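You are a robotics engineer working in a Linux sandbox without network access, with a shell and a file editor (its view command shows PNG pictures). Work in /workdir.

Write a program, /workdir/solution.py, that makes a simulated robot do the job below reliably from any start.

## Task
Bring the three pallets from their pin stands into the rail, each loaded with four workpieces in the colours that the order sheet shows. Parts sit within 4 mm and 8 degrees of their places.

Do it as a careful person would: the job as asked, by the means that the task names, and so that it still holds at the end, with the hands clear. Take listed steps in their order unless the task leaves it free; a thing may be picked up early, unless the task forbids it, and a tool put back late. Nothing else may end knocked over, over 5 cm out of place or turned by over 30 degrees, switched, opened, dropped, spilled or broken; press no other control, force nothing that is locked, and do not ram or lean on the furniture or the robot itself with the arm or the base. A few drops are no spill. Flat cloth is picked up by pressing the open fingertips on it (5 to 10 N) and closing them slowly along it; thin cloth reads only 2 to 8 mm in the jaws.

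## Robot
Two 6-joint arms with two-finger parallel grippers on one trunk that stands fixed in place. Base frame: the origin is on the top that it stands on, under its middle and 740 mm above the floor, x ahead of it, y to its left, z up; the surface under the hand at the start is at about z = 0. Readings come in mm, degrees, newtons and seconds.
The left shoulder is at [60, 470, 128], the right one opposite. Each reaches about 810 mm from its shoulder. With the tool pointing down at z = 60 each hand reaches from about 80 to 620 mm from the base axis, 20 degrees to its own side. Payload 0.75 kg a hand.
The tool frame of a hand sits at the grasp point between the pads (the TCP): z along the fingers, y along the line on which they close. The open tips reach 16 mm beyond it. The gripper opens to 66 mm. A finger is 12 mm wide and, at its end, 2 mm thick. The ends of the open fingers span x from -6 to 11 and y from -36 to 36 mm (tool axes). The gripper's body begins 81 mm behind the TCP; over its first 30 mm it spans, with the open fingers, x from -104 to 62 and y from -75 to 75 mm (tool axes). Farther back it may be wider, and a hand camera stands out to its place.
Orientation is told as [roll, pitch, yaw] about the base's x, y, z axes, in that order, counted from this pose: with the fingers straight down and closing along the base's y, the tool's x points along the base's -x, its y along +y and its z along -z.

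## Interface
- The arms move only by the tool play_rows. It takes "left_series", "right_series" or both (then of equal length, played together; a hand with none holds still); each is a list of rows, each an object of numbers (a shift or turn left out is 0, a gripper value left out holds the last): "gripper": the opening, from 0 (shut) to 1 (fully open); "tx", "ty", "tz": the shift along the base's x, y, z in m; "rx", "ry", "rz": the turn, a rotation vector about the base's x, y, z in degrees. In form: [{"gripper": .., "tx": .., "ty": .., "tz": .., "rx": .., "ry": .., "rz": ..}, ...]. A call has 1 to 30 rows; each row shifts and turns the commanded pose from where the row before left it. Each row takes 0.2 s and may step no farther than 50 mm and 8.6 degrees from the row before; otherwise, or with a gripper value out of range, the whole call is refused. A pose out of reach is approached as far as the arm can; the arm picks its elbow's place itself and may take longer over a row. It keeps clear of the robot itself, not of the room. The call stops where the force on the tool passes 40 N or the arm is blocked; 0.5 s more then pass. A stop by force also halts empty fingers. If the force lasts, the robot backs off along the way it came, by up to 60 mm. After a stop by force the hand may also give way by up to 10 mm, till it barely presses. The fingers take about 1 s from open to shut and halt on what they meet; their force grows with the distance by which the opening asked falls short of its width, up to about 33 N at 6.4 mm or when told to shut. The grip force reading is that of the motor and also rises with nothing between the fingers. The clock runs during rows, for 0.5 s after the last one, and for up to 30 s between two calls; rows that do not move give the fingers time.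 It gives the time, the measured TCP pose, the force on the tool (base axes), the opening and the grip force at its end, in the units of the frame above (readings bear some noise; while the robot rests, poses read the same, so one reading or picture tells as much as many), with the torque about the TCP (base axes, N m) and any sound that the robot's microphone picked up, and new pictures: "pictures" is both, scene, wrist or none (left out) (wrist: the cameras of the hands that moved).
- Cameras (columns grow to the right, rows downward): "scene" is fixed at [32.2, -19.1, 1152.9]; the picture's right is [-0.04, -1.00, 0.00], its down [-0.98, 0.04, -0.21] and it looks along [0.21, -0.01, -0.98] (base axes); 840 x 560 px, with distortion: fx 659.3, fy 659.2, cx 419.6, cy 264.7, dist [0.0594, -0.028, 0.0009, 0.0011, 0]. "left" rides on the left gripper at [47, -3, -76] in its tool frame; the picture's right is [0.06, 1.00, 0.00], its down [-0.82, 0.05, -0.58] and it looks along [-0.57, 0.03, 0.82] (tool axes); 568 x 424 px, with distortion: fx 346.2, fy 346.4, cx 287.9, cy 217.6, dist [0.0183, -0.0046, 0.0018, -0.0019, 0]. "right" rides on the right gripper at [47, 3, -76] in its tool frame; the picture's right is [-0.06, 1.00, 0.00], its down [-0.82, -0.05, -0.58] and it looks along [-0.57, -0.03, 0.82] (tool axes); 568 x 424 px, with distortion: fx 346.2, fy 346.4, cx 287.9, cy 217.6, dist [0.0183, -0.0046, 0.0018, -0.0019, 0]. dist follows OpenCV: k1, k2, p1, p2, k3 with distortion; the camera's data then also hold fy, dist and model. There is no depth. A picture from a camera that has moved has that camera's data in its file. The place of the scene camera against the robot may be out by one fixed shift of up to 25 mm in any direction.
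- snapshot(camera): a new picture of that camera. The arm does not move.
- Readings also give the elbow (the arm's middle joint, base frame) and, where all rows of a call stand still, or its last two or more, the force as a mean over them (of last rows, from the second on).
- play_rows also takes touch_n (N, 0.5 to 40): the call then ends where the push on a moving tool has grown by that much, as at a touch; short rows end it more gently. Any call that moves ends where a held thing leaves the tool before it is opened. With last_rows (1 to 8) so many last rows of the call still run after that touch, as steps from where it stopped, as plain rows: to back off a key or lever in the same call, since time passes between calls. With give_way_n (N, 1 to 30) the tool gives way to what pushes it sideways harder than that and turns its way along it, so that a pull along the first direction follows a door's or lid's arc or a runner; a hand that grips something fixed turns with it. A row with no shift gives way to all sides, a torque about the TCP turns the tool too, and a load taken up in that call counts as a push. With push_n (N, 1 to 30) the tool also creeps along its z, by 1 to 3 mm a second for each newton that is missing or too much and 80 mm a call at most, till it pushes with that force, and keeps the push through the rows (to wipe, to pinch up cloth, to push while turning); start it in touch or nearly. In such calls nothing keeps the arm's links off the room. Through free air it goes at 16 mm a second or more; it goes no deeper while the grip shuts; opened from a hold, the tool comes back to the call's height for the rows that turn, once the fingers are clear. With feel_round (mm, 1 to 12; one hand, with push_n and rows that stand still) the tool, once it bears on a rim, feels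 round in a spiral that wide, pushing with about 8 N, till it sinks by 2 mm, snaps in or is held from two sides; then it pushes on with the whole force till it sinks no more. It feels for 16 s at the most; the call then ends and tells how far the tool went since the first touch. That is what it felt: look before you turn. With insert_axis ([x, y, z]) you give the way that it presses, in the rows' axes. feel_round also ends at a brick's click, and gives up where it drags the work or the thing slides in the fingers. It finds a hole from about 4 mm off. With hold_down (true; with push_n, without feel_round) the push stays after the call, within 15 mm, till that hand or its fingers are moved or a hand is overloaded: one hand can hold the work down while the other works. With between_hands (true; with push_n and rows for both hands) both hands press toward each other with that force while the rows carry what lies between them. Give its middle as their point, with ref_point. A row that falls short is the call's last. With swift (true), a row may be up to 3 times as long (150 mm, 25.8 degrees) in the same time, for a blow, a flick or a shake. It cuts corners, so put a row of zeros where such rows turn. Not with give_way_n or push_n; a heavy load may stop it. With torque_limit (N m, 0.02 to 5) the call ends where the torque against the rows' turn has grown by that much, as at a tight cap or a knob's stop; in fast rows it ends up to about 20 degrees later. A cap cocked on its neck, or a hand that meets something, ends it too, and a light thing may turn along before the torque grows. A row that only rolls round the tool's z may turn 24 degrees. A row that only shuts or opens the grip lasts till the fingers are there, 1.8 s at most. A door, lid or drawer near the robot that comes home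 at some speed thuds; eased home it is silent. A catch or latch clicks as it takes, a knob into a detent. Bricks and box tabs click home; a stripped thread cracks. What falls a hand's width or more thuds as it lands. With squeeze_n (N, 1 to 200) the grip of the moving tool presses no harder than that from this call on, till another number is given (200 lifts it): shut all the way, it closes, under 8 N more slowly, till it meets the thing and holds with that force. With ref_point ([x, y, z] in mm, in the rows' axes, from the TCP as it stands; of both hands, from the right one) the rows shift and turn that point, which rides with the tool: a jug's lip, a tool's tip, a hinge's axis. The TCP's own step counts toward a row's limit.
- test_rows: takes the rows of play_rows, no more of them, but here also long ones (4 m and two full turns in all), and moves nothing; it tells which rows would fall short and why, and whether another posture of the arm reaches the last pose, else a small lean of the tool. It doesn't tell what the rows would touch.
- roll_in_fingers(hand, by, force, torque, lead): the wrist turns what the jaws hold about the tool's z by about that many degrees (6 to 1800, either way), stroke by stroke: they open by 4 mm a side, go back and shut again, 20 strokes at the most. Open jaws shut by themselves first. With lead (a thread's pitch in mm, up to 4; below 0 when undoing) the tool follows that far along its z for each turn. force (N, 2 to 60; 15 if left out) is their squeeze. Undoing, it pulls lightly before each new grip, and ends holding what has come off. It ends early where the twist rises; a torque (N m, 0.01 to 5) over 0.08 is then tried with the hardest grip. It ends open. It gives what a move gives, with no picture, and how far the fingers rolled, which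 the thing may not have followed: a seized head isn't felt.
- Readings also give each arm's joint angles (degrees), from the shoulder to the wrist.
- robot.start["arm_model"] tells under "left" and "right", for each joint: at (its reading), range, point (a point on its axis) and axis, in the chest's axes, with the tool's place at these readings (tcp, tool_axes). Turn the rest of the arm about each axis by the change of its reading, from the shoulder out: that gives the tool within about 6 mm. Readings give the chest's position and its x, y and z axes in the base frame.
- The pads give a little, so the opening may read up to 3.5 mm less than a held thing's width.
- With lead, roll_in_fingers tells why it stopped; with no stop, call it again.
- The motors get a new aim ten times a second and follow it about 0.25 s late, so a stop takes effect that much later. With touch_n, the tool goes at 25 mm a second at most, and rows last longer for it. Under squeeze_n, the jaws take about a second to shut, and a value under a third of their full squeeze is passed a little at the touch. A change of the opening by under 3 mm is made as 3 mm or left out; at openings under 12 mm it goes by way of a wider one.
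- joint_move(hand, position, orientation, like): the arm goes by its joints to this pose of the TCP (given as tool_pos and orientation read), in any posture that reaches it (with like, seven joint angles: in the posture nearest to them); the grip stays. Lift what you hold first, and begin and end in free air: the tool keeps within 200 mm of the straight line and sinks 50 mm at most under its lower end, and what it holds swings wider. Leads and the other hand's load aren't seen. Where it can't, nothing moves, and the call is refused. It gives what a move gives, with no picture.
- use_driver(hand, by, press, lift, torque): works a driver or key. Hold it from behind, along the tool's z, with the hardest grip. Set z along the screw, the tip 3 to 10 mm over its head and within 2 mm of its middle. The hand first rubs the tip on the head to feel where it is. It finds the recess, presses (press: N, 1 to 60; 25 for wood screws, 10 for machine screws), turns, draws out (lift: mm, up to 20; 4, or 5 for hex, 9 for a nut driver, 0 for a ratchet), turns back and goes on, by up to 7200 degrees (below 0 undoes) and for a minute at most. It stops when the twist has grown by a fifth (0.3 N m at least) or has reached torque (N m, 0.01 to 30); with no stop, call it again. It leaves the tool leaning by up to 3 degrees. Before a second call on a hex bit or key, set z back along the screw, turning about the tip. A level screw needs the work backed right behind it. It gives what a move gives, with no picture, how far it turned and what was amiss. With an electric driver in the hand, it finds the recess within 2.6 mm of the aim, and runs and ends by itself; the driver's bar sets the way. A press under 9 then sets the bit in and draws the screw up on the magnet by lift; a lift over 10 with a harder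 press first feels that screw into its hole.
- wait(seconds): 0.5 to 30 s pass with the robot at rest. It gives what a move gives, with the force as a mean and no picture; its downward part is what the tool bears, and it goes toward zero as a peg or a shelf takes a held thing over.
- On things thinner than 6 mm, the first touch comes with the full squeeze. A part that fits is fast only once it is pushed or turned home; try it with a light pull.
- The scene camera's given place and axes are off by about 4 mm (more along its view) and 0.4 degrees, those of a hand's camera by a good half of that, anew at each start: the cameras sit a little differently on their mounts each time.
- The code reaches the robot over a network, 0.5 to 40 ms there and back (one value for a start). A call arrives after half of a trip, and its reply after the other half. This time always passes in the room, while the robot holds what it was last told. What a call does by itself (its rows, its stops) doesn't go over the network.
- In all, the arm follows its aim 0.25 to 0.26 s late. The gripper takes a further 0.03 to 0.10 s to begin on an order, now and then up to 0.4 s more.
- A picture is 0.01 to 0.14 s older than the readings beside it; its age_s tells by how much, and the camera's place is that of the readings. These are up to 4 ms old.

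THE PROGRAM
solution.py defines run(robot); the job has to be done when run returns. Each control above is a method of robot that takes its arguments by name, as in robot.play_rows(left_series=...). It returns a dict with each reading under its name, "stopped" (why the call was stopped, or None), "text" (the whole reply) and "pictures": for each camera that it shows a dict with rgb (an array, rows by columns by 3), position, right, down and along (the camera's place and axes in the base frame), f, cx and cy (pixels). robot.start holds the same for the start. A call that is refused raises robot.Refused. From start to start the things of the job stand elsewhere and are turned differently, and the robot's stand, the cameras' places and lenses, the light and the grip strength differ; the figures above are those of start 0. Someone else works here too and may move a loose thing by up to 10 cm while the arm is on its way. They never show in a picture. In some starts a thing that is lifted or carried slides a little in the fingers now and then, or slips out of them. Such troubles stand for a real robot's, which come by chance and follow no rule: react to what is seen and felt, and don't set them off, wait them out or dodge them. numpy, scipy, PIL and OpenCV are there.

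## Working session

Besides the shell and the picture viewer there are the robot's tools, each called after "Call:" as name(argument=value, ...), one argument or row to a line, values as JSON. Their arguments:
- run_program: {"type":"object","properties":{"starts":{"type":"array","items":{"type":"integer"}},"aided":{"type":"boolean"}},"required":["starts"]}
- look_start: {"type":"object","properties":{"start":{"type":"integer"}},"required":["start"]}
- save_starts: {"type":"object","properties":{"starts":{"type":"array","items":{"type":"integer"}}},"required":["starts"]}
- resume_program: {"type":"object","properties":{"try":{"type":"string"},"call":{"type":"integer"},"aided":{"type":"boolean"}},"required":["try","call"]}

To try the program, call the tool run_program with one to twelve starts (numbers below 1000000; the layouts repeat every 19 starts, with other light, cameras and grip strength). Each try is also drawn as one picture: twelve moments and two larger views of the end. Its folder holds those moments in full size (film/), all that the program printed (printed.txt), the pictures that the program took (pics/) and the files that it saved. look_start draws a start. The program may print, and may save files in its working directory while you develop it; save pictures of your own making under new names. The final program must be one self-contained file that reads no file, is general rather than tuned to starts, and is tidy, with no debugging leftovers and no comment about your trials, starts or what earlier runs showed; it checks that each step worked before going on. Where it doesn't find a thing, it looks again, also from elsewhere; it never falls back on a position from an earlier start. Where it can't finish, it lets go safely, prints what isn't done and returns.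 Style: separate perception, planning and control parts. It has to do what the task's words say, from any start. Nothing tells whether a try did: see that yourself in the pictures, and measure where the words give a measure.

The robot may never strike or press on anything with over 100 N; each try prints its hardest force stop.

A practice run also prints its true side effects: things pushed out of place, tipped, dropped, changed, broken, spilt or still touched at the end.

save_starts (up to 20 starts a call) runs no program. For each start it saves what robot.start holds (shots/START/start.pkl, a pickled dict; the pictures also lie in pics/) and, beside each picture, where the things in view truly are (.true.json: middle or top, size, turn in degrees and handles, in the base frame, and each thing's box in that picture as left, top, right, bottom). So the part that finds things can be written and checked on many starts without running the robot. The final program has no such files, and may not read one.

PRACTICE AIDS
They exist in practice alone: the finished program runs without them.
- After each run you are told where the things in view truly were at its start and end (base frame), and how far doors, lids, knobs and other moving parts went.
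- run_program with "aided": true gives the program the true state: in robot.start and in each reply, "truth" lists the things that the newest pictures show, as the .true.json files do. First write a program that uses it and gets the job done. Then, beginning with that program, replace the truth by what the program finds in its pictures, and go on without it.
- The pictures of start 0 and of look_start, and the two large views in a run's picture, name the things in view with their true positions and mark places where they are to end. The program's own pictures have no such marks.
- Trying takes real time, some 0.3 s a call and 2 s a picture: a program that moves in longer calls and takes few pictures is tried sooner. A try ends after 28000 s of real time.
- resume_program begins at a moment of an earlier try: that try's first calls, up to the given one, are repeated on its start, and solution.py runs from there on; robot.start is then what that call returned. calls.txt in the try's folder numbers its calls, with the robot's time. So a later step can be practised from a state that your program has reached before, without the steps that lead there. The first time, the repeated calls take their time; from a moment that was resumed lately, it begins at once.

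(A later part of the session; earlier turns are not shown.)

```bash
cd /workdir; cat src/d_things.py src/f_stray.py
```

```text
# =============================================================================
# Perception: workpieces, pallets and the order sheet
# =============================================================================

@dataclass(eq=False)
class Thing:
    kind: str           # "pallet", or a workpiece's colour
    pose: Pose

    def __str__(self):
        return self.kind if self.is_pallet else self.kind + " piece"

    @property
    def is_pallet(self):
        return self.kind == "pallet"

    def among(self, things):
        """Whether one of these is of the same sort and in much the same place."""
        return any(thing.is_pallet == self.is_pallet and apart(thing.pose.p, self.pose.p) < 28 for thing in things)


def piece_outline(pose, eye):
    eye, half = pose.inverse() @ eye, PIECE_HEIGHT / 2
    parts = [flanks(eye, PIECE_RADIUS, 2 - half, half - 2, 6)]
    for end in (1, -1):
        shoulder = circle(Z * end * (half - 0.9), PIECE_RADIUS - 0.1, 60, play=0.3)
        near = shoulder.facing(eye)
        if end * eye[2] > half + 5:
            bevel = circle(Z * end * (half - 0.4), PIECE_RADIUS - 0.6, 60, play=0.9)
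            parts += [shoulder[~near], bevel[near]]
        else:
            parts.append(shoulder[near][::2])
    return joined(parts).at(pose)


def sunk_piece_outline(pose, eye):
    """What a pocket leaves in sight of a piece."""
    outline = piece_outline(pose, eye)
    return outline[(outline.points - pose.p) @ pose.axis > POCKET_RIM - POCKET_FLOOR - PIECE_HEIGHT / 2 + 1]


def pallet_outline(pose, eye, pieces=()):
    """The edges of a pallet that its handle and the given pieces leave in sight."""
    local = pose.inverse() @ eye
    parts = []
    for corner in CORNERS:
        middle = np.r_[np.multiply(corner, POCKET_OFFSET), 0]
        hole = circle(middle + Z * POCKET_FLOOR, HOLE_RADIUS, 20)
        through = hole.points + (local - hole.points) * (POCKET_RIM - POCKET_FLOOR) / (local[2] - POCKET_FLOOR)
        bend = circle(middle + Z * POCKET_RIM, PALLET_HALF - POCKET_OFFSET - 0.2, 40)
        parts += [circle(middle + Z * POCKET_RIM, POCKET_RADIUS, 40),
                  hole[norm((through - middle)[:, :2]) < POCKET_RADIUS - 2],
                  bend[np.all((bend.points - middle)[:, :2] * corner > 1, -1)]]
    for outward in (X, Y, -X, -Y):
        along = np.cross(Z, outward) * POCKET_OFFSET
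        edge = outward * PALLET_HALF + Z * POCKET_RIM
        parts += [line(edge - along, edge + along, 12),
                  circle(outward * SCREW_OFFSET + Z * (POCKET_RIM + 0.2), 1.3, 12, 1)]
    plate = joined(parts).at(pose)
    plate = plate[~behind(plate.points, eye, pose @ Pose(Z * 38), HANDLE_RADIUS + 1, 38)]
    handle = joined([circle(Z * (HANDLE_TOP - 0.2), HANDLE_RADIUS - 0.3, 28),
                     flanks(local, HANDLE_RADIUS, HANDLE_TOP - 18, HANDLE_TOP - 2, 5)]).at(pose)
    outline = joined([plate, handle])
    for piece in pieces:
        outline = outline[~behind(outline.points, eye, piece, PIECE_RADIUS + 1.2, PIECE_HEIGHT + 2)]
    return outline


def end_colour(view, pose):
    """Median colour of the end of a piece that faces the camera."""
    end = np.sign((view.pose.p - pose.p) @ pose.axis) * PIECE_HEIGHT / 2
    return np.median(view.colours(pose @ np.concatenate([circle(Z * end, r, 16).points for r in (5, 10, 14)])), 0)


def shade_of(view, pose):
    """Brightness of a piece's end against the bare bench round it."""
    plan, seen = view.plan(pose.p[0] + span(180, 6), pose.p[1] + span(180, 6), 0)
    return end_colour(view, pose).mean() / np.percentile(plan[seen], 85)


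def colour_of(view, pose):
    return "red" if is_red(end_colour(view, pose)) else "black" if shade_of(view, pose) < 0.38 else "silver"


def is_red(rgb):
    return rgb[..., 0] > 1.5 * np.maximum(rgb[..., 1], rgb[..., 2]) + 10


def is_blue(rgb):
    return (rgb[..., 2] > 1.5 * rgb[..., 0] + 12) & (rgb[..., 2] > 1.15 * rgb[..., 1])


def standing_pieces(view, middle, reach, count):
    """Fits of upright pieces within reach (along x and y) of a point, the best first."""
    step = 1.5
    shifts = grid(span(reach[0], step), span(reach[1], step), [0])
    top = np.r_[middle[:2], TRAY_FLOOR + PIECE_HEIGHT - 1]
    scores = view.match(circle(top, PIECE_RADIUS - 0.5, 28), shifts, step)
    starts = [Pose(top + shifts[i] - Z * PIECE_HEIGHT / 2) for i in peaks(scores, shifts, 8, count) if scores[i] > 0.2]
    fits = [view.fit(piece_outline, start, [5, 5, 3, 1, 1, 0.01], (3, 2, 2)) for start in starts]
    return distinct([fit for fit in fits if fit.seen > 0.6], 30)


def locate_piece(view, expected, sunk):
    """Pose of the piece that is about where it is expected, or None."""
    shape = sunk_piece_outline if sunk else piece_outline
    shifts = grid(span(14, 1), span(14, 1), [0])
    start = expected.shifted(shifts[view.match(shape(expected, view.pose.p)[::2], shifts, 1).argmax()])
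    fit = view.fit(shape, start, [4, 4, 2] + [3 if expected.tilt > 5 else 0.3] * 3)
    return fit.pose if fit.support > 0.58 and fit.seen > 0.6 else None


def distinct(found, spacing):
    """The best supported of things that would stand in one another."""
    kept = []
    for one in sorted(found, key=lambda one: -one.support):
        if all(apart(one.pose.p, other.pose.p) > spacing for other in kept):
            kept.append(one)
    return kept


def handle_blueness(view, pose):
    points = pose @ circle(Z * HANDLE_TOP, HANDLE_RADIUS / 2, 12).points
    return np.mean(is_blue(view.colours(points)))


def level_pallets(view, middle, reach, count):
    """Fits of level pallets, on a stand or on the bench, within reach of a point."""
    fits = []
    shifts = grid(span(reach[0], 2), span(reach[1], 2), [0])
    for height in (STAND_HEIGHT, 2.0):
        feet = np.r_[middle[:2], height] + shifts
        feet = feet[is_blue(view.colours(feet + Z * HANDLE_TOP))]
        handle = view.match(circle(feet.mean(0) + Z * HANDLE_TOP, HANDLE_RADIUS, 16), feet - feet.mean(0), 1.5) \
            if len(feet) else np.zeros(1)
        for i in peaks(handle, feet, 8, 2 * count):
            fits.append(settle_pallet(view, Pose(feet[i]), 4, np.arange(-45, 45, 5), [4, 4, 3, 1, 1, 5]))
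    return distinct([fit for fit in fits if fit.seen > 0.3 and handle_blueness(view, fit.pose) > 0.7], 60)[:count]


def settle_pallet(view, guess, reach, yaws, slack, pieces=()):
    """Fit of a pallet that lies within reach of a guess and is turned from it by about one of the yaws."""
    def shape(pose, eye):
        return pallet_outline(pose, eye, pieces)

    step = 1.0 if view.scale(guess.p) > 1.2 else 2.0
    shifts = grid(span(reach, step), span(reach, step), [0]) @ guess.R.T
    tries = []
    for yaw in yaws:
        pose = guess @ upright([0, 0, 0], yaw)
        outline = shape(pose, view.pose.p)
        outline = outline[view.sees(outline.points) & (outline.sense == 0)][::2]
        if len(outline) > 15:
            scores = view.match(outline, shifts, step)
            tries.append((scores.max(), pose.shifted(shifts[scores.argmax()])))
    if not tries:
        return Fit(guess, 0.0, 0.0)
    return view.fit(shape, max(tries, key=lambda one: one[0])[1], slack, (4, 3, 2, 1.5, 1.5))


def locate_pallet(view, expected, pieces):
    """Pose of the pallet that is about where it is expected, or None."""
    fit = settle_pallet(view, expected, 12, span(8, 4), [4, 4, 3, 2, 2, 5], pieces)
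    return squared(fit.pose) if fit.support > 0.5 and fit.seen > 0.4 else None


def held_thing(view, shape, expected):
    """Fit of what the fingers hold, all in the tool frame; it may have slid or swung about the pads."""
    shifts = grid(span(12, 1), [0], 5 + span(12, 1))
    tries = []
    for swing in span(60, 4):
        pose = Pose(PAD, turn(Y * swing)) @ expected.shifted(-PAD)
        outline = shape(pose, view.pose.p)
        scores = view.match(outline[outline.sense == 0][::3], shifts, 0.7) - 0.004 * norm(shifts) - 0.002 * abs(swing)
        tries.append((scores.max(), pose.shifted(shifts[scores.argmax()])))
    starts = [expected] + [pose for _, pose in sorted(tries, key=lambda one: -one[0])[:4]]
    fits = [view.fit(shape, start, [3, 1, 3, 1, 3, 3], (5, 3, 2, 1.5, 1.5)) for start in starts]
    return max(fits, key=lambda fit: fit.support - 0.004 * angle(fit.pose.axis, expected.axis))


SHEET_SLOPE, SHEET_WIDTH, SHEET_LENGTH = 59.5, 420.0, 297.0
DIAGRAM_MIDDLE, DIAGRAM_PITCH, DISC_OFFSET, DISC_RADIUS = 145.0, 132.0, 30.6, 24.0


def disc_middle(bay, corner):
    """Where the sheet shows a pocket, from the middle of its lower edge: x up the sheet, y to the left."""
    return np.array([DIAGRAM_MIDDLE + corner[0] * DISC_OFFSET, (1 - bay) * DIAGRAM_PITCH + corner[1] * DISC_OFFSET, 0])


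def sheet_outline(pose, eye):
    discs = [circle(disc_middle(bay, corner), DISC_RADIUS, 12) for bay in BAYS for corner in CORNERS]
    return joined(discs + [circle(disc_middle(bay, (0, 0)), 8.3, 8) for bay in BAYS]).at(pose)


def find_sheet(view):
    """Pose of the order sheet, or None; its three blue dots lead to it."""
    dots = np.array([disc_middle(bay, (0, 0)) for bay in BAYS])
    shifts = grid(span(200, 3), span(300, 3), [0])
    tries = []
    for yaw in span(24, 2):
        pose = Pose([500, 0, 4], turn(Z * yaw) @ turn(-Y * SHEET_SLOPE))
        likely = shifts[is_blue(view.colours(pose @ dots + shifts[:, None])).sum(1) >= 2]
        if len(likely):
            scores = view.match(sheet_outline(pose, None), likely, 3)
            tries.append((scores.max(), pose.shifted(likely[scores.argmax()])))
    fits = [view.fit(sheet_outline, pose, [10, 10, 4, 1, 3, 4]) for _, pose in sorted(tries, key=lambda t: -t[0])[:4]]
    best = max(fits, key=lambda fit: fit.support * fit.seen, default=None)
    return best.pose if best and best.support > 0.55 and best.seen > 0.3 else None


def read_order(view, sheet):
    """The colours of those discs on the sheet that can be told, by (bay, corner)."""
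    order = {}
    for bay in BAYS:
        bare = sheet @ (disc_middle(bay, (0, 0)) + grid([-52, -12, 12, 52], [0], [0]))
        white = np.median(view.colours(bare).mean(-1))
        for corner in CORNERS:
            points = sheet @ (disc_middle(bay, corner) + grid([-16, -12, 12, 16], span(8, 4), [0]))
            colours = view.colours(points[view.sees(points)])
            rim = sheet @ circle(disc_middle(bay, corner), DISC_RADIUS + 3.5, 24).points
            if len(colours) < 8 or np.mean(view.colours(rim).mean(-1) > 0.7 * white) < 0.5:
                continue
            shade = colours.mean(-1) / white
            votes = {"red": is_red(colours), "black": ~is_red(colours) & (shade < 0.5),
                     "silver": ~is_red(colours) & (shade > 0.62)}
            order.update({(bay, corner): name for name, vote in votes.items() if vote.mean() > 0.8})
    return order


def hidden_by_sheet(view, sheet, point):
    eye, point = sheet.inverse() @ np.array([view.pose.p, point])
    crossing = eye + (point - eye) * eye[2] / (eye[2] - point[2])
    return point[2] < 0 and 0 < crossing[0] < SHEET_LENGTH and abs(crossing[1]) < SHEET_WIDTH / 2


# =============================================================================
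# Perception: things that have fallen, from several pictures of one spot
# =============================================================================

SEARCH_REACH = 95.0


def across_slots(outline, eye):
    """The part of an outline that cannot be mistaken for the bench's slots."""
    rays = outline.points - eye
    return outline[np.abs(np.sum(unit(np.cross(rays, outline.directions)) * unit(np.cross(rays, Y)), -1)) < 0.96]


def piece_guesses(views, spot, red):
    """Rough poses at which a red piece, or one that is not red, might lie about a spot."""
    step = 3.0
    middles = np.r_[spot[:2], 0] + grid(span(SEARCH_REACH, step), span(SEARCH_REACH, step), np.arange(15, 55, 5))
    alike = sum(view.sees(middles) & (is_red(view.colours(middles)) == red) for view in views)
    middles = middles[(alike > 1) & (alike == sum(view.sees(middles) for view in views))]
    if not len(middles):
        return []
    tries = []
    for R in leanings(90, 18):
        pose = Pose(middles.mean(0), R)
        scores = [view.match(across_slots(piece_outline(pose, view.pose.p), view.pose.p)[::3], middles - pose.p, step)
                  for view in views]
        scores = np.sort(scores, axis=0)[-2:].sum(0)
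        tries += [(scores[i], Pose(middles[i], R)) for i in peaks(scores, middles, 25, 8)]
    scores, poses = np.array([score for score, _ in tries]), [pose for _, pose in tries]
    return [poses[i] for i in peaks(scores, np.array([[*pose.p, *30 * pose.axis] for pose in poses]), 14, 80)]


def pallet_guesses(views, spot):
    """Rough poses at which a pallet might lie about a spot; the top of its handle leads to them."""
    reach = SEARCH_REACH + 20
    tops = np.r_[spot[:2], 0] + grid(span(reach, 2), span(reach, 2), np.arange(44, 130, 3))
    tops = tops[sum(view.sees(tops) & is_blue(view.colours(tops)) for view in views) > 1]
    if not len(tops):
        return []
    scores = sum(view.match(circle(tops.mean(0), HANDLE_RADIUS, 16), tops - tops.mean(0), 2) for view in views)
    shifts, poses = grid(span(3, 3), span(3, 3), span(6, 3)), []
    for top in tops[peaks(scores, tops, 40, 4)]:
        view = max(views, key=lambda view: view.sees(circle(top - Z * 40, PALLET_HALF, 20).points).sum())
        tries = []
        for R in (lean @ turn(Z * yaw) for lean in leanings(40, 10) for yaw in range(0, 90, 10)):
            pose = Pose(top - R[:, 2] * HANDLE_TOP, R)
            outline = pallet_outline(pose, view.pose.p)
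            matches = view.match(outline[outline.sense == 0][::4], shifts, 3)
            tries.append((matches.max(), pose.shifted(shifts[matches.argmax()])))
        poses += [pose for _, pose in sorted(tries, key=lambda one: -one[0])[:8]]
    return poses


def agreed_fit(views, shape, guess):
    """Fit to all the pictures, as well supported as it is in the second best of them."""
    pose = fit_shape(views, shape, guess, [8, 8, 8, 12, 12, 12], (8, 6, 4, 3, 3)).pose
    supports = []
    for view in views:
        fit = view.fit(shape, pose, [1, 1, 1, 0.3, 0.3, 0.3], (2, 2))
        sure = view.fit(lambda pose, eye: across_slots(shape(pose, eye), eye), fit.pose, [0.1] * 6, (2,))
        supports.append(min(fit.support, sure.support) if fit.seen > 0.6 else 0)
    return Fit(pose, sorted(supports)[-2], 1.0)


def find_stray(views, kind, spot, known):
    """A thing of this kind about a spot, however it lies, that is none of the known ones; or None."""
    pallet = kind == "pallet"
    shape, guesses = (pallet_outline, pallet_guesses(views, spot)) if pallet else \
        (piece_outline, piece_guesses(views, spot, kind == "red"))
    fits = [agreed_fit(views, shape, guess) for guess in guesses if not Thing(kind, guess).among(known)]
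    for fit in distinct(fits, 15):
        axis = fit.pose.axis * np.sign(fit.pose.axis[2])
        thing = Thing(kind, squared(fit.pose) if pallet else Pose(fit.pose.p, turn_onto(Z, axis if axis[2] < 0.99 else Z)))
        if fit.support > 0.62 and not thing.among(known):
            return thing
    return None
```

```bash
cd /workdir; cat src/e_survey.py src/g_model.py src/h_arm.py
```

```text
# =============================================================================
# Perception: the whole bench, from the scene camera
# =============================================================================

BENCH_MIDDLE, BENCH_REACH = np.array([340.0, 0.0, 0.0]), (330, 640)


def align_scene(view):
    """The scene camera's pose over the bench and the x of one of its slots, or None."""
    found = fit_slots(view, 0, np.diag([100, 1, 15, 0.5, 0.5, 0.5]) ** 2)
    return found and (view.pose.moved(found[0] * [0, 1, 1, 1, 1, 1]), -found[0][0])


def pocket_content(view, pallet, corner):
    """Colour of what stands in a pocket, or None; an empty one is a little darker than the plate."""
    colour = end_colour(view, seat(pallet, corner))
    shade = colour.mean() / np.median(view.colours(pallet @ (circle(Z * POCKET_RIM, 40, 4).points)).mean(-1))
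    return "red" if is_red(colour) else "black" if shade < 0.42 else "silver" if shade > 0.88 else None


def find_pallets(view, sheet):
    return [Thing("pallet", squared(fit.pose)) for fit in level_pallets(view, BENCH_MIDDLE, BENCH_REACH, 8)
            if fit.support > 0.5 and not hidden_by_sheet(view, sheet, fit.pose @ (Z * HANDLE_TOP))]


def find_pieces(view, sheet, rail, pallets):
    """The upright pieces: in the pockets of pallets that are in the rail, and clear of any pallet."""
    in_rail = [pallet for pallet in pallets if any(norm(pallet.pose.p - bay_pose(rail, bay).p) < 12 for bay in BAYS)]
    pieces = [Thing(colour, seat(pallet.pose, corner)) for pallet in in_rail for corner in CORNERS
              if (colour := pocket_content(view, pallet.pose, corner))]
    return pieces + [Thing(colour_of(view, fit.pose), fit.pose)
                     for fit in standing_pieces(view, BENCH_MIDDLE, BENCH_REACH, 70)
                     if fit.support > 0.6 and not hidden_by_sheet(view, sheet, fit.pose.p + Z * PIECE_HEIGHT / 2)
                     and all(apart(fit.pose.p, pallet.pose.p) > PALLET_HALF + 15 for pallet in pallets)]


def bare_bench(view):
    """Points on the bench, and how far each is from anything that does not look like bench."""
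    step = 5
    xs, ys = BENCH_MIDDLE[0] + span(BENCH_REACH[0], step), span(BENCH_REACH[1], step)
    points = grid(xs, ys, [0]).reshape(len(xs), len(ys), 3)
    colours = ndimage.grey_closing(view.colours(points), (5, 1, 1))
    usual = np.percentile(colours.reshape(-1, 3), 65, axis=0)
    ratio = (colours + 5) / (usual + 5)
    bare = view.sees(points) & (ratio.min(-1) > 0.55) & (ratio.max(-1) < 1.3 * ratio.min(-1))
    return points.reshape(-1, 3), step * ndimage.distance_transform_edt(np.pad(bare, 1))[1:-1, 1:-1].ravel()


# =============================================================================
# Control: the arm's kinematics, its errors and its friction
# =============================================================================

JOINTS = [0, 1, 3, 4, 5, 6]     # the readings that stand for real joints


class Chain:
    """The arm as its motors report it."""

    def __init__(self, start, hand):
        model = start["arm_model"][hand]
        chest = np.round(start["chest position"])
        self.home = np.array(model["at"], float)[JOINTS]
        self.limits = np.array(model["range"], float)[JOINTS]
        self.points = np.array(model["point"], float)[JOINTS] + chest
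        self.axes = unit(np.array(model["axis"], float)[JOINTS])
        self.tool = Pose(model["tcp"] + chest, nearest_rotation(model["tool_axes"]))

    def forward(self, q):
        """The tool's pose, and each joint's axis with a point on it."""
        link, axes, points = Pose([0, 0, 0]), [], []
        for axis, point, change in zip(self.axes, self.points, q - self.home):
            axes.append(link.R @ axis)
            points.append(link @ point)
            R = turn(axis * change)
            link = link @ Pose(point - R @ point, R)
        return link @ self.tool, np.array(axes), np.array(points)

    def pose(self, q):
        return self.forward(q)[0]

    def allows(self, q, margin):
        return np.all((q > self.limits[:, 0] + margin) & (q < self.limits[:, 1] - margin))

    def inverse(self, pose, q):
        """Joint angles near q that give this pose, or None."""
        for _ in range(40):
            here, axes, points = self.forward(q)
            change = np.linalg.lstsq(jacobian(axes, points, here.p), here.step_to(pose), rcond=None)[0]
            largest = np.abs(change).max()
            q = q + change * min(1, 15 / max(largest, 1e-9))
            if largest < 1e-2:
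                return q
        return None


def jacobian(axes, points, point):
    return np.r_[np.radians(np.cross(axes, point - points)).T, axes.T]


class Calibration:
    """What lies between the readings and the tool's true pose in the world.

    A Kalman filter over six joint offsets, the sag of three joints under the
    hand's weight, the base's shift and a small turn of the camera.
    """

    SAGGING = [1, 2, 4]
    SCATTER = np.diag([0.4, 0.4, 0.4, 0.12, 0.12, 0.12]) ** 2

    def __init__(self, chain, mount):
        self.chain, self.mount = chain, mount
        self.state = np.zeros(15)
        self.doubt = np.diag([2.0] * 6 + [0.5] * 3 + [15, 15, 1.5] + [0.2] * 3) ** 2

    def _loads(self, q):
        tool, axes, points = self.chain.forward(q)
        return np.sum(np.cross(Z, tool @ [0, 0, -130] - points) * axes, -1)[self.SAGGING] / 300

    def _offsets(self, q):
        offsets = self.state[:6].copy()
        offsets[self.SAGGING] += self.state[6:9] * self._loads(q)
        return offsets

    def tool(self, q):
        return self.chain.pose(q + self._offsets(q)).shifted(self.state[9:12])

    def camera(self, q):
        return self.tool(q) @ Pose(self.mount.p, turn(self.state[12:]) @ self.mount.R)

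    def joints(self, pose, near):
        """The readings at which the tool truly has this pose, or None."""
        offsets = self._offsets(near)
        true = self.chain.inverse(pose.shifted(-self.state[9:12]), near + offsets)
        return None if true is None else true - self._offsets(true - offsets)

    def _slopes(self, q):
        tool, axes, points = self.chain.forward(q + self._offsets(q))
        moves = jacobian(axes, points, tool @ self.mount.p)
        return np.c_[moves, moves[:, self.SAGGING] * self._loads(q), np.eye(6, 3), np.r_[np.zeros((3, 3)), tool.R]]

    def camera_doubt(self, q):
        slopes = self._slopes(q)
        return slopes @ self.doubt @ slopes.T + self.SCATTER

    def learn(self, q, step, information):
        """Take in that the camera was found this step away from where it was expected."""
        spread = self.doubt @ self._slopes(q).T
        weight = information @ np.linalg.inv(np.eye(6) + self.camera_doubt(q) @ information)
        if step @ weight @ step > 35:
            return False
        self.state = self.state + spread @ weight @ step
        self.doubt = self.doubt - spread @ weight @ spread.T
        return True


class Friction:
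    """How far each joint trails its command: a bias, plus a dead band against the way it turns."""

    def __init__(self):
        self.state = np.c_[np.zeros(6), [0.28, 0.6, 0.42, 0.2, 0.12, 0.25]]
        self.doubt = np.tile(np.diag([0.7, 0.07]) ** 2, (6, 1, 1))

    def lead(self, way):
        return self.state[:, 0] + way * self.state[:, 1]

    def forget(self, degrees):
        self.doubt += np.diag([degrees, degrees / 10]) ** 2

    def learn(self, way, lag):
        row = np.c_[np.ones(6), way]
        spread = np.einsum("jab,jb->ja", self.doubt, row)
        expected = np.sum(spread * row, -1) + 0.1 ** 2 + ((1 - np.abs(way)) * self.state[:, 1]) ** 2
        gain = spread / expected[:, None]
        self.state += gain * (lag - self.lead(way))[:, None]
        self.state[:, 1] = np.clip(self.state[:, 1], 0.05, 1.0)
        self.doubt -= gain[:, :, None] * spread[:, None, :]


def read_pose(reply, hand):
    roll, pitch, yaw = reply[hand + "_orientation"]
    return Pose(reply[hand + "_tool_pos"], turn(Z * yaw) @ turn(Y * pitch) @ turn(X * roll) @ downward(Z).R)


def read_joints(chain, reply, hand):
    """Joint angles from the tool's pose, which is read more finely than they are."""
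    coarse = np.array(reply[hand + "_joint angles"], float)[JOINTS]
    fine = chain.inverse(read_pose(reply, hand), coarse)
    return fine if fine is not None and np.abs(fine - coarse).max() < 0.5 else coarse


# =============================================================================
# Control: moving, gripping and looking with one arm
# =============================================================================

FULL_OPENING = 66.0
SWIFT, STEADY, GENTLE = 36.0, 14.0, 4.0     # strides, in mm a row
STILL = {"tx": 0.0}


def as_row(step):
    return dict(zip(("tx", "ty", "tz", "rx", "ry", "rz"), np.r_[step[:3] / 1000, step[3:]].tolist()))


class Arm:
    """One arm, commanded and read in the world frame."""

    DEAD_ZONE = 0.04        # a joint is not turned round for less

    def __init__(self, robot, hand):
        self.robot, self.hand = robot, hand
        self.chain = Chain(robot.start, hand)
        self.calibration = Calibration(self.chain, camera_mount(hand))
        self.friction = Friction()
        self.slot_phase = None      # set once the arm has found its place among the slots
        self._read(robot.start)
        self.command, self.way, self.adrift = self.q, np.zeros(6), True

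    @property
    def pose(self):
        return self.calibration.tool(self.q)

    @property
    def shoulder(self):
        return self.chain.points[1] + self.calibration.state[9:12]

    def reaches(self, pose, bend=27):
        """Whether the tool gets there with the elbow still bent and no joint near its end."""
        q = self.calibration.joints(pose, self.chain.home)
        return q is not None and q[2] > bend and self.chain.allows(q, 6)

    def keeps_off_itself(self, pose):
        """Whether the robot lets the tool come down to a pose near the arm's own base, with some way to spare."""
        if apart(pose.p, self.shoulder) > 240:
            return True
        outward = unit((pose.p - self.shoulder) * [1, 1, 0])
        way = [downward(self.shoulder + [330, 0, 80]), pose.shifted(140 * outward + 90 * Z),
               pose.shifted(60 * Z - 8 * outward), pose.shifted(-8 * outward)]
        commands = [self.calibration.joints(pose, self.chain.home) for pose in way]
        if any(q is None for q in commands):
            return False
        rows = [as_row(step) for step in self._steps([self.command, *commands])]
        return "fall short" not in self.robot.test_rows(**{self.hand + "_series": rows})["text"]

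    def within_reach(self, pose):
        """The pose, drawn toward the shoulder as far as is needed to reach it."""
        inward = unit((self.shoulder - pose.p) * [1, 1, 0])
        for distance in range(0, 120, 4):
            if self.reaches(pose.shifted(inward * distance)):
                return pose.shifted(inward * distance)
        raise Trouble(f"the {self.hand} hand cannot reach that place")

    def move(self, *goals, stride=SWIFT, opening=None, free=True):
        """Go in straight lines through the goals; gives the shift that is left to the last.

        Each joint is led by its friction.  What is left after a move that
        ends free of any touch corrects that lead.
        """
        poses = [pose for start, goal in zip((self.pose, *goals), goals) for pose in straight(start, goal, stride)]
        first, q, way, commands = self.q, self.q, self.way, []
        for pose in poses:
            aim = self.calibration.joints(pose, q)
            if aim is None or not self.chain.allows(aim, 2):
                raise Trouble(f"the {self.hand} hand cannot follow that way")
            turning = ((aim - q) * way > 0) | (np.abs(aim - q) > self.DEAD_ZONE)
            q, way = np.where(turning, aim, q), np.where(turning, np.sign(aim - q), way)
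            commands.append(q + self.friction.lead(way))
        rows = self._rows([self.command, *commands]) + [STILL]
        if opening is not None:
            rows[0]["gripper"] = opening / FULL_OPENING
        self.command, self.way = commands[-1], way
        self._play(rows)
        left = goals[-1].p - self.pose.p
        self.friction.forget(0.03 + 0.012 * np.abs(self.q - first).max())
        if self.adrift:
            self.command, self.adrift = self.q + self.friction.lead(way), False
        elif free and norm(left) > 30:
            self._halt(f"the {self.hand} hand is held up")
        elif free:
            self.friction.learn(way, self.command - self.q)
        return left

    def settle(self, goal, tolerance, tries=3):
        """Creep to a pose until the tool is within a tolerance of it sideways."""
        for _ in range(tries):
            left = goal.p - self.pose.p
            if norm(left[:2]) < tolerance and abs(left[2]) < 2:
                return
            self.move(goal, stride=GENTLE)

    def creep(self, goal, way):
        """Go on along a way where something may be met; gives how far short of the goal the tool stays.

        A tool that lags only a little is pressed on, which tells friction from an obstacle.
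        """
        short = self.move(goal, stride=GENTLE * 1.5, free=False) @ way
        if 2 < short < 6:
            self.move(goal.shifted(way * min(short, 4)), stride=GENTLE, free=False)
        return (goal.p - self.pose.p) @ way

    def set_opening(self, opening):
        self._play([{"gripper": opening / FULL_OPENING}, STILL, STILL])
        self.friction.forget(0.15)

    def picture(self):
        """What the hand's camera shows, at the pose where it is reckoned to be."""
        reply = self._play([STILL], pictures="wrist")
        return View(reply["pictures"][self.hand]).at(self.calibration.camera(self.q))

    def look(self):
        """A picture without the fingers; the slots in it refine the calibration."""
        view = self.picture()
        mask_fingers(view, self.calibration.mount, self.gap)
        if self.slot_phase is not None:
            found = fit_slots(view, self.slot_phase, self.calibration.camera_doubt(self.q))
            if found:
                self.calibration.learn(self.q, *found)
        return view.at(self.calibration.camera(self.q))

    def _steps(self, commands):
        poses = [self.chain.pose(q) for q in commands]
        return [start.step_to(end) for start, end in zip(poses, poses[1:])]

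    def _rows(self, commands):
        rows = []
        for step in self._steps(commands):
            count = int(max(norm(step[:3]) / 49, norm(step[3:]) / 8.4)) + 1
            rows += [as_row(step / count) for _ in range(count)]
        return rows

    def _play(self, rows, **options):
        for i in range(0, len(rows), 30):
            reply = self.robot.play_rows(**{self.hand + "_series": rows[i:i + 30]}, **options)
            self._read(reply)
            if reply["stopped"] or "out of reach" in reply["text"]:
                self._halt(reply["stopped"] or f"the {self.hand} hand fell short")
        return reply

    def _halt(self, reason):
        """The robot now aims for about where the tool is, and no longer for what it was told."""
        self.command, self.way, self.adrift = self.q + self.friction.lead(0), np.zeros(6), True
        raise Trouble(reason)

    def _read(self, reply):
        self.q = read_joints(self.chain, reply, self.hand)
        self.gap = reply[self.hand + "_finger_gap"]
```

```bash
cd /workdir; cat src/m_plan.py
```

```text
# =============================================================================
# Planning: room for the gripper
# =============================================================================

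CARRY_HEIGHT = 74.0                 # passes over the handles in the rail
ROOM, WAY_ROOM = 6.0, 14.0          # wanted round the gripper at rest, and on its way


@dataclass(frozen=True)
class Handling:
    """How a kind of thing is taken and put down; heights are along its own axis."""
    shape: object
    bottom: float
    held_at: float
    approach: float         # how far above its grasp the fingers are still clear of it
    width: float            # the gap that the jaws read round it
    opening: float          # for coming to it
    release: float          # the opening for letting it go
    mouth: float            # how far above its place it first meets the guides
    viewpoint: tuple        # where it is looked at from, in the frame of its grasp


PIECE = Handling(piece_outline, -PIECE_HEIGHT / 2, 8, 21, 38.8, 54, 46, 11.3, (0, 0, -50))
PALLET = Handling(pallet_outline, 0, 35, 35, 15.1, 34, 26, 23, (45, 0, -72))


def handling(thing):
    return PALLET if thing.is_pallet else PIECE


class Solid:
    """A box about a pose, with its upright edges rounded."""

    def __init__(self, pose, half, rounding=0.0):
        self.local, self.half, self.rounding = pose.inverse(), np.array(half, float), rounding

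    def distance(self, points):
        def outside(excess):
            return norm(np.maximum(excess, 0)) + np.minimum(excess.max(-1), 0)

        excess = np.abs(self.local @ points) - self.half
        return outside(np.c_[outside(excess[:, :2] + self.rounding) - self.rounding, excess[:, 2]])


def column(foot, radius, height):
    return Solid(foot @ Pose(Z * height / 2), [radius, radius, height / 2], radius)


def solids_of(thing):
    if not thing.is_pallet:
        return [column(thing.pose @ Pose(Z * PIECE.bottom), PIECE_RADIUS, PIECE_HEIGHT)]
    return [Solid(thing.pose @ Pose(Z * POCKET_RIM / 2), [PALLET_HALF, PALLET_HALF, POCKET_RIM / 2], 25),
            column(thing.pose, HANDLE_RADIUS, HANDLE_TOP)]


def fixture_solids(rail, sheet, arms):
    """The bench, the camera's mast, the sheet, the arms' bases, the stands and the rail."""
    solids = [Solid(Pose(-50 * Z), [2000, 2000, 50]), column(Pose(0 * Z), 24, 1000), column(Pose(0 * Z), 55, 30),
              Solid(sheet @ Pose([SHEET_LENGTH / 2, 0, -80]), [SHEET_LENGTH / 2, SHEET_WIDTH / 2, 80])]
    solids += [column(Pose(arm.shoulder).raised(0), 80, 195) for arm in arms]
    for bay in BAYS:
        middle = bay_pose(rail, bay).raised(0)
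        solids.append(column(Pose([rail[0] + STAND_SETBACK, rail[1] + (1 - bay) * STAND_PITCH, 0]),
                             PIN_OFFSET + PIN_RADIUS, PIN_TOP))
        for side in (-1, 1):
            solids += [Solid(middle.shifted(X * side * 56.5), [1.5, 68, WALL_TOP]),
                       Solid(middle.shifted(X * side * 58), [2.5, 18, 26]),
                       Solid(middle.shifted(Y * side * BAY_PITCH / 2), [WALL_INNER, 5, 14])]
    return solids


def gripper_points(opening):
    """Points on the fingers, the camera and the gripper's body, in the tool frame."""
    sections = [(16.5, (-2, 3.5, 9), 3), (8, (-3, 10), 7), (0, (-5, 12), 10), (-15, (-7, 15), 18),
                (-35, (-10, 18), 26), (-60, (-14, 22), 36)]     # z, the xs across, thickness
    fingers = [[x, side * (opening / 2 + y), z] for z, xs, thickness in sections
               for x in xs for y in (0, thickness) for side in (-1, 1)]
    return np.concatenate([fingers, grid([32, 62], [-22, 0, 22], [-62]),
                           grid(np.linspace(-104, 62, 7), np.linspace(-75, 75, 7), [-81, -130])])


def load_points(thing, grip):
    """Points on the underside of a held thing, in the tool frame."""
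    radius = 63 if thing.is_pallet else PIECE_RADIUS
    return grip @ np.concatenate([circle(Z * handling(thing).bottom, r, 20).points for r in (radius / 2, radius)])


def clearance(points, poses, solids):
    cloud = np.concatenate([pose @ points for pose in poses])
    return min(solid.distance(cloud).min() for solid in solids)


def lifted(pose, points, height=CARRY_HEIGHT):
    """The pose, raised as far as is needed for all the points to be at or above a height."""
    return pose.shifted(Z * max(0.0, height - (pose @ points)[:, 2].min()))


def route(arm, goal, points, solids):
    """Poses for going up, across and down to a goal, by the lowest way that has room."""
    ways = []
    for height in CARRY_HEIGHT + np.array([0, 10, 25, 55, 90]):
        up, over = lifted(arm.pose, points, height), lifted(goal, points, height)
        near, far = sorted((up, over), key=lambda pose: pose.p[0])
        bend = up.moved(up.step_to(over) / 2)
        bend.p[:2] = near.p[0], far.p[1]
        for detour, way in enumerate(([up, over], [up, bend, over])):
            poses = [pose for start, end in zip(way, way[1:]) for pose in straight(start, end, 25)]
            if all(arm.reaches(pose, 22) for pose in way):
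                room = min(clearance(points, poses, solids), WAY_ROOM)
                ways.append((room - 0.01 * height - detour, room, way))
                if room == WAY_ROOM:
                    return way + [goal]
    if not ways or max(ways, key=lambda way: way[0])[1] < 0:
        raise Trouble(f"there is no clear way for the {arm.hand} hand")
    return max(ways, key=lambda way: way[0])[2] + [goal]


def best_pose(arm, options, points, solids, rise):
    """Of (penalty, pose) options, the one that weighs room best against its penalty.

    The arm has to reach it, and to be able to rise from it by so much.
    """
    best, merit = None, -np.inf
    for penalty, pose in sorted(options, key=lambda option: option[0]):
        if ROOM - penalty <= merit:
            break
        room = min(clearance(points, [pose], solids), ROOM)
        if (room > 0 and room - penalty > merit and arm.reaches(pose)
                and arm.reaches(pose.shifted(Z * rise), 22) and arm.keeps_off_itself(pose)):
            best, merit = pose, room - penalty
    if best is None:
        raise Trouble(f"there is no room for the {arm.hand} hand")
    return best


def plan_grasp(arm, thing, yaw, solids):
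    """Tool pose for taking a thing: at about this yaw, square to it and deep, as far as there is room."""
    rule, options = handling(thing), []
    axis = thing.pose.axis if thing.pose.tilt > 5 else Z
    for up in (axis, -axis):
        for roll, lean, higher in grid(yaw + np.arange(-180, 180, 15), span(56, 8), [0, 7 if thing.is_pallet else 3]):
            R = turn_onto(Z, up) @ downward(Z, roll).R @ turn(Y * lean)
            pose = Pose(thing.pose.p + up * (rule.held_at + higher) - R @ PAD, R)
            if abs(pose.yaw) < 85 and pose.tilt > 132 and up[2] > -0.3:
                options.append((0.04 * abs(roll - yaw) + 0.2 * abs(lean) + 0.1 * (180 - pose.tilt) + higher, pose))
    rise = max(rule.approach + 12, CARRY_HEIGHT + 10 - thing.pose.p[2] - rule.bottom)
    return best_pose(arm, options, gripper_points(rule.opening), solids, rise)


def plan_release(arm, thing, grip, target, yaw, solids):
    """Tool pose that stands a held thing at a target, at about this yaw; a little above it if the fingers need that."""
    rule = handling(thing)
    if thing.is_pallet:
        poses = [target @ upright([0, 0, 0], quarter) @ grip.inverse() for quarter in (0, 90, 180, 270)]
    else:
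        turns = [downward(Z, yaw + extra).R for extra in span(90, 15)]
        turns = [turn_onto(R @ grip.axis, Z) @ R for R in turns]
        poses = [Pose(target.p - R @ grip.p, R) for R in turns]
    options = [(0.1 * abs(pose.yaw - yaw) + 1.2 * higher, pose.shifted(Z * higher))
               for pose in poses if abs(pose.yaw) < 100 for higher in (0, 2, 4, 6)]
    return best_pose(arm, options, gripper_points(rule.release), solids, CARRY_HEIGHT - target.p[2] - rule.bottom)


def plan_looks(arm, spot, solids):
    """Tool poses from which the camera sees a spot on the bench past the fingertips, from up to three sides."""
    poses = []
    for yaws in ((-50, -70, -30), (0, -15, 15), (50, 70, 30)):
        options = [(0.05 * (abs(yaw - yaws[0]) + abs(back - 75)),
                    upright(spot * [1, 1, 0], yaw) @ downward([-back, 0, 155]))
                   for yaw, back in grid(yaws, [-15, 15, 45, 75, 105, 135])]
        with suppress(Trouble):
            poses.append(best_pose(arm, options, gripper_points(FULL_OPENING), solids, 0))
    return poses


# =============================================================================
# Planning: what goes where, and by which hand
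# =============================================================================

class Place(NamedTuple):
    bay: int
    corner: tuple = None    # a pocket; None stands for the bay itself

    def __str__(self):
        bay = f"the {('left', 'middle', 'right')[self.bay]} bay"
        if self.corner is None:
            return bay
        return f"the {'back' if self.corner[0] > 0 else 'front'} {'left' if self.corner[1] > 0 else 'right'} pocket of {bay}"

    @property
    def yaw(self):
        """The tool's yaw at which the fingers have most room here."""
        return 45.0 * self.corner[0] * self.corner[1] if self.corner else 0.0


class Bench:
    """What is known to be where, and what is still to do."""

    REACH, EASY_REACH, HANDOVER = 590.0, 480.0, 5000.0

    def __init__(self, rail, sheet, arms):
        self.rail, self.sheet, self.arms = rail, sheet, arms
        self.wanted = {Place(bay): "pallet" for bay in BAYS}
        self.things, self.bare = [], None
        self.done = {}              # place: the thing that was seen, from close by, to sit in it
        self.setbacks = Counter()   # by place
        self.vanished = []          # things that dropped out of the scene camera's sight, the latest first
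        self.phantoms = []          # things that a close look did not bear out

    def refresh(self, view):
        """Take stock from a picture of the scene camera."""
        self.sheet = find_sheet(view) or self.sheet
        done = {place: thing for place, thing in self.done.items()
                if place.corner is None and handle_blueness(view, thing.pose) > 0.5}
        pallets = list(done.values())
        pallets += [pallet for pallet in find_pallets(view, self.sheet) if not pallet.among(pallets + self.phantoms)]
        pieces = [piece for piece in find_pieces(view, self.sheet, self.rail, pallets) if not piece.among(self.phantoms)]
        for place in self.done:
            if place.corner and Place(place.bay) in done:
                done.update({place: piece for piece in pieces if piece.kind == self.wanted[place]
                             and apart(piece.pose.p, self.pose_of(place).p) < 6})
        vanished = [thing for thing in self.things if not thing.among(pallets + pieces)]
        self.vanished = vanished + [thing for thing in self.vanished if not thing.among(vanished + pallets + pieces)]
        self.done, self.things, self.bare = done, pallets + pieces, bare_bench(view)

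    def doubt(self, thing):
        """Note that a close look did not find a thing, so that the scene camera is not trusted there."""
        self.phantoms.append(Thing(thing.kind, thing.pose))
        self.done = {place: other for place, other in self.done.items() if other is not thing}

    def note_found(self, thing):
        """Add a thing that was found from close by; what seemed to be under a pallet cannot be relied on."""
        if thing.is_pallet:
            self.things = [other for other in self.things if other not in self.pieces_on(thing)]
        self.things.append(thing)

    def lacking(self):
        """The kinds of which fewer things are known than are wanted."""
        return list((Counter(self.wanted.values()) - Counter(thing.kind for thing in self.things)).elements())

    def search_spots(self, kind, widely):
        """Where to look for a thing: where one was last, and then all over the bench from there outward."""
        spots = [thing.pose.p for thing in self.vanished if thing.kind == kind][:3]
        start = spots[0] if spots else self.rail
        everywhere = sorted(grid([130, 300, 470], span(510, 170), [0]), key=lambda spot: apart(spot, start))
        return spots + (everywhere if widely else [])

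    def nearest_arm(self, point):
        return min(self.arms, key=lambda arm: apart(point, arm.shoulder))

    def pose_of(self, place):
        middle = bay_pose(self.rail, place.bay)
        if place.corner is None:
            return middle
        pallet = self.done.get(Place(place.bay))
        return seat(pallet.pose if pallet else middle, place.corner)

    def loose(self):
        return [thing for thing in self.things if thing not in self.done.values()]

    def open_places(self):
        return [place for place in self.wanted if place not in self.done]

    def pieces_on(self, pallet):
        return [thing for thing in self.things
                if pallet.is_pallet and not thing.is_pallet and apart(thing.pose.p, pallet.pose.p) < PALLET_HALF]

    def is_sunk(self, piece):
        return any(norm(piece.pose.p - self.pose_of(place).p) < 8 for place in self.wanted
                   if place.corner and Place(place.bay) in self.done)

    def solids(self, but=()):
        return fixture_solids(self.rail, self.sheet, self.arms) + [
            solid for thing in self.things if thing not in but for solid in solids_of(thing)]

    def blockers(self, thing, place):
        """Loose things that would be under this one at a place."""
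        def size(one):
            return PALLET_HALF + 4 if one.is_pallet else PIECE_RADIUS + 2

        return [other for other in self.loose() if other not in (thing, *self.pieces_on(thing))
                and apart(other.pose.p, self.pose_of(place).p) < size(thing) + size(other)]

    def strain(self, arm, point):
        distance = apart(point, arm.shoulder)
        return self.HANDOVER * (distance > self.REACH) + 3 * max(0, distance - self.EASY_REACH)

    def effort(self, arm, thing, place):
        start, end = thing.pose.p, self.pose_of(place).p
        return apart(start, end) + 2 * self.strain(arm, start) + self.strain(arm, end)

    def next_move(self, busy):
        """(arm, thing, place) for the next step, or None; a place of None means out of the way."""
        places, things = self.open_places(), self.loose()
        costs = np.array([[min(self.effort(arm, thing, place) for arm in self.arms) if thing.kind == self.wanted[place]
                           else 1e6 for place in places] for thing in things]).reshape(len(things), len(places))
        moves = [(min(self.arms, key=lambda arm: self.effort(arm, things[i], places[j])), things[i], places[j])
                 for i, j in zip(*linear_sum_assignment(costs))
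                 if costs[i, j] < 1e6 and (things[i].is_pallet or Place(places[j].bay) in self.done)]

        def rank(move):
            arm, thing, place = move
            in_rail = np.all(np.abs(thing.pose.p - self.rail)[:2] < [WALL_OUTER, 1.5 * BAY_PITCH])
            return (self.setbacks[place] // 3, not thing.is_pallet, bool(self.blockers(thing, place)), not in_rail,
                    arm is not busy, -abs(place.bay - 1), place)

        if not moves:
            return None
        arm, thing, place = min(moves, key=rank)
        for blocker in self.blockers(thing, place):
            return self.nearest_arm(blocker.pose.p), blocker, None
        return arm, thing, place if self.effort(arm, thing, place) < self.HANDOVER else None

    def free_spot(self, thing):
        """A pose on the bare bench for a thing: near it, and in reach of both hands if that can be."""
        points, room = self.bare
        need = 75 if thing.is_pallet else 42
        points = points[(room > need - 12) & (points[:, 0] > 110) & (points[:, 0] < 520)]
        for solid in self.solids([thing])[1:]:
            points = points[solid.distance(points + Z * 10) > need]
        distances = np.array([apart(points, arm.shoulder) for arm in self.arms])
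        costs = (apart(points, thing.pose.p) + 1000 * np.sum(distances > self.REACH - 40, 0)
                 + 1e4 * (distances.min(0) < 200))
        if not len(points):
            raise Trouble("there is no free spot on the bench")
        return Pose(points[costs.argmin()] - Z * handling(thing).bottom)
```

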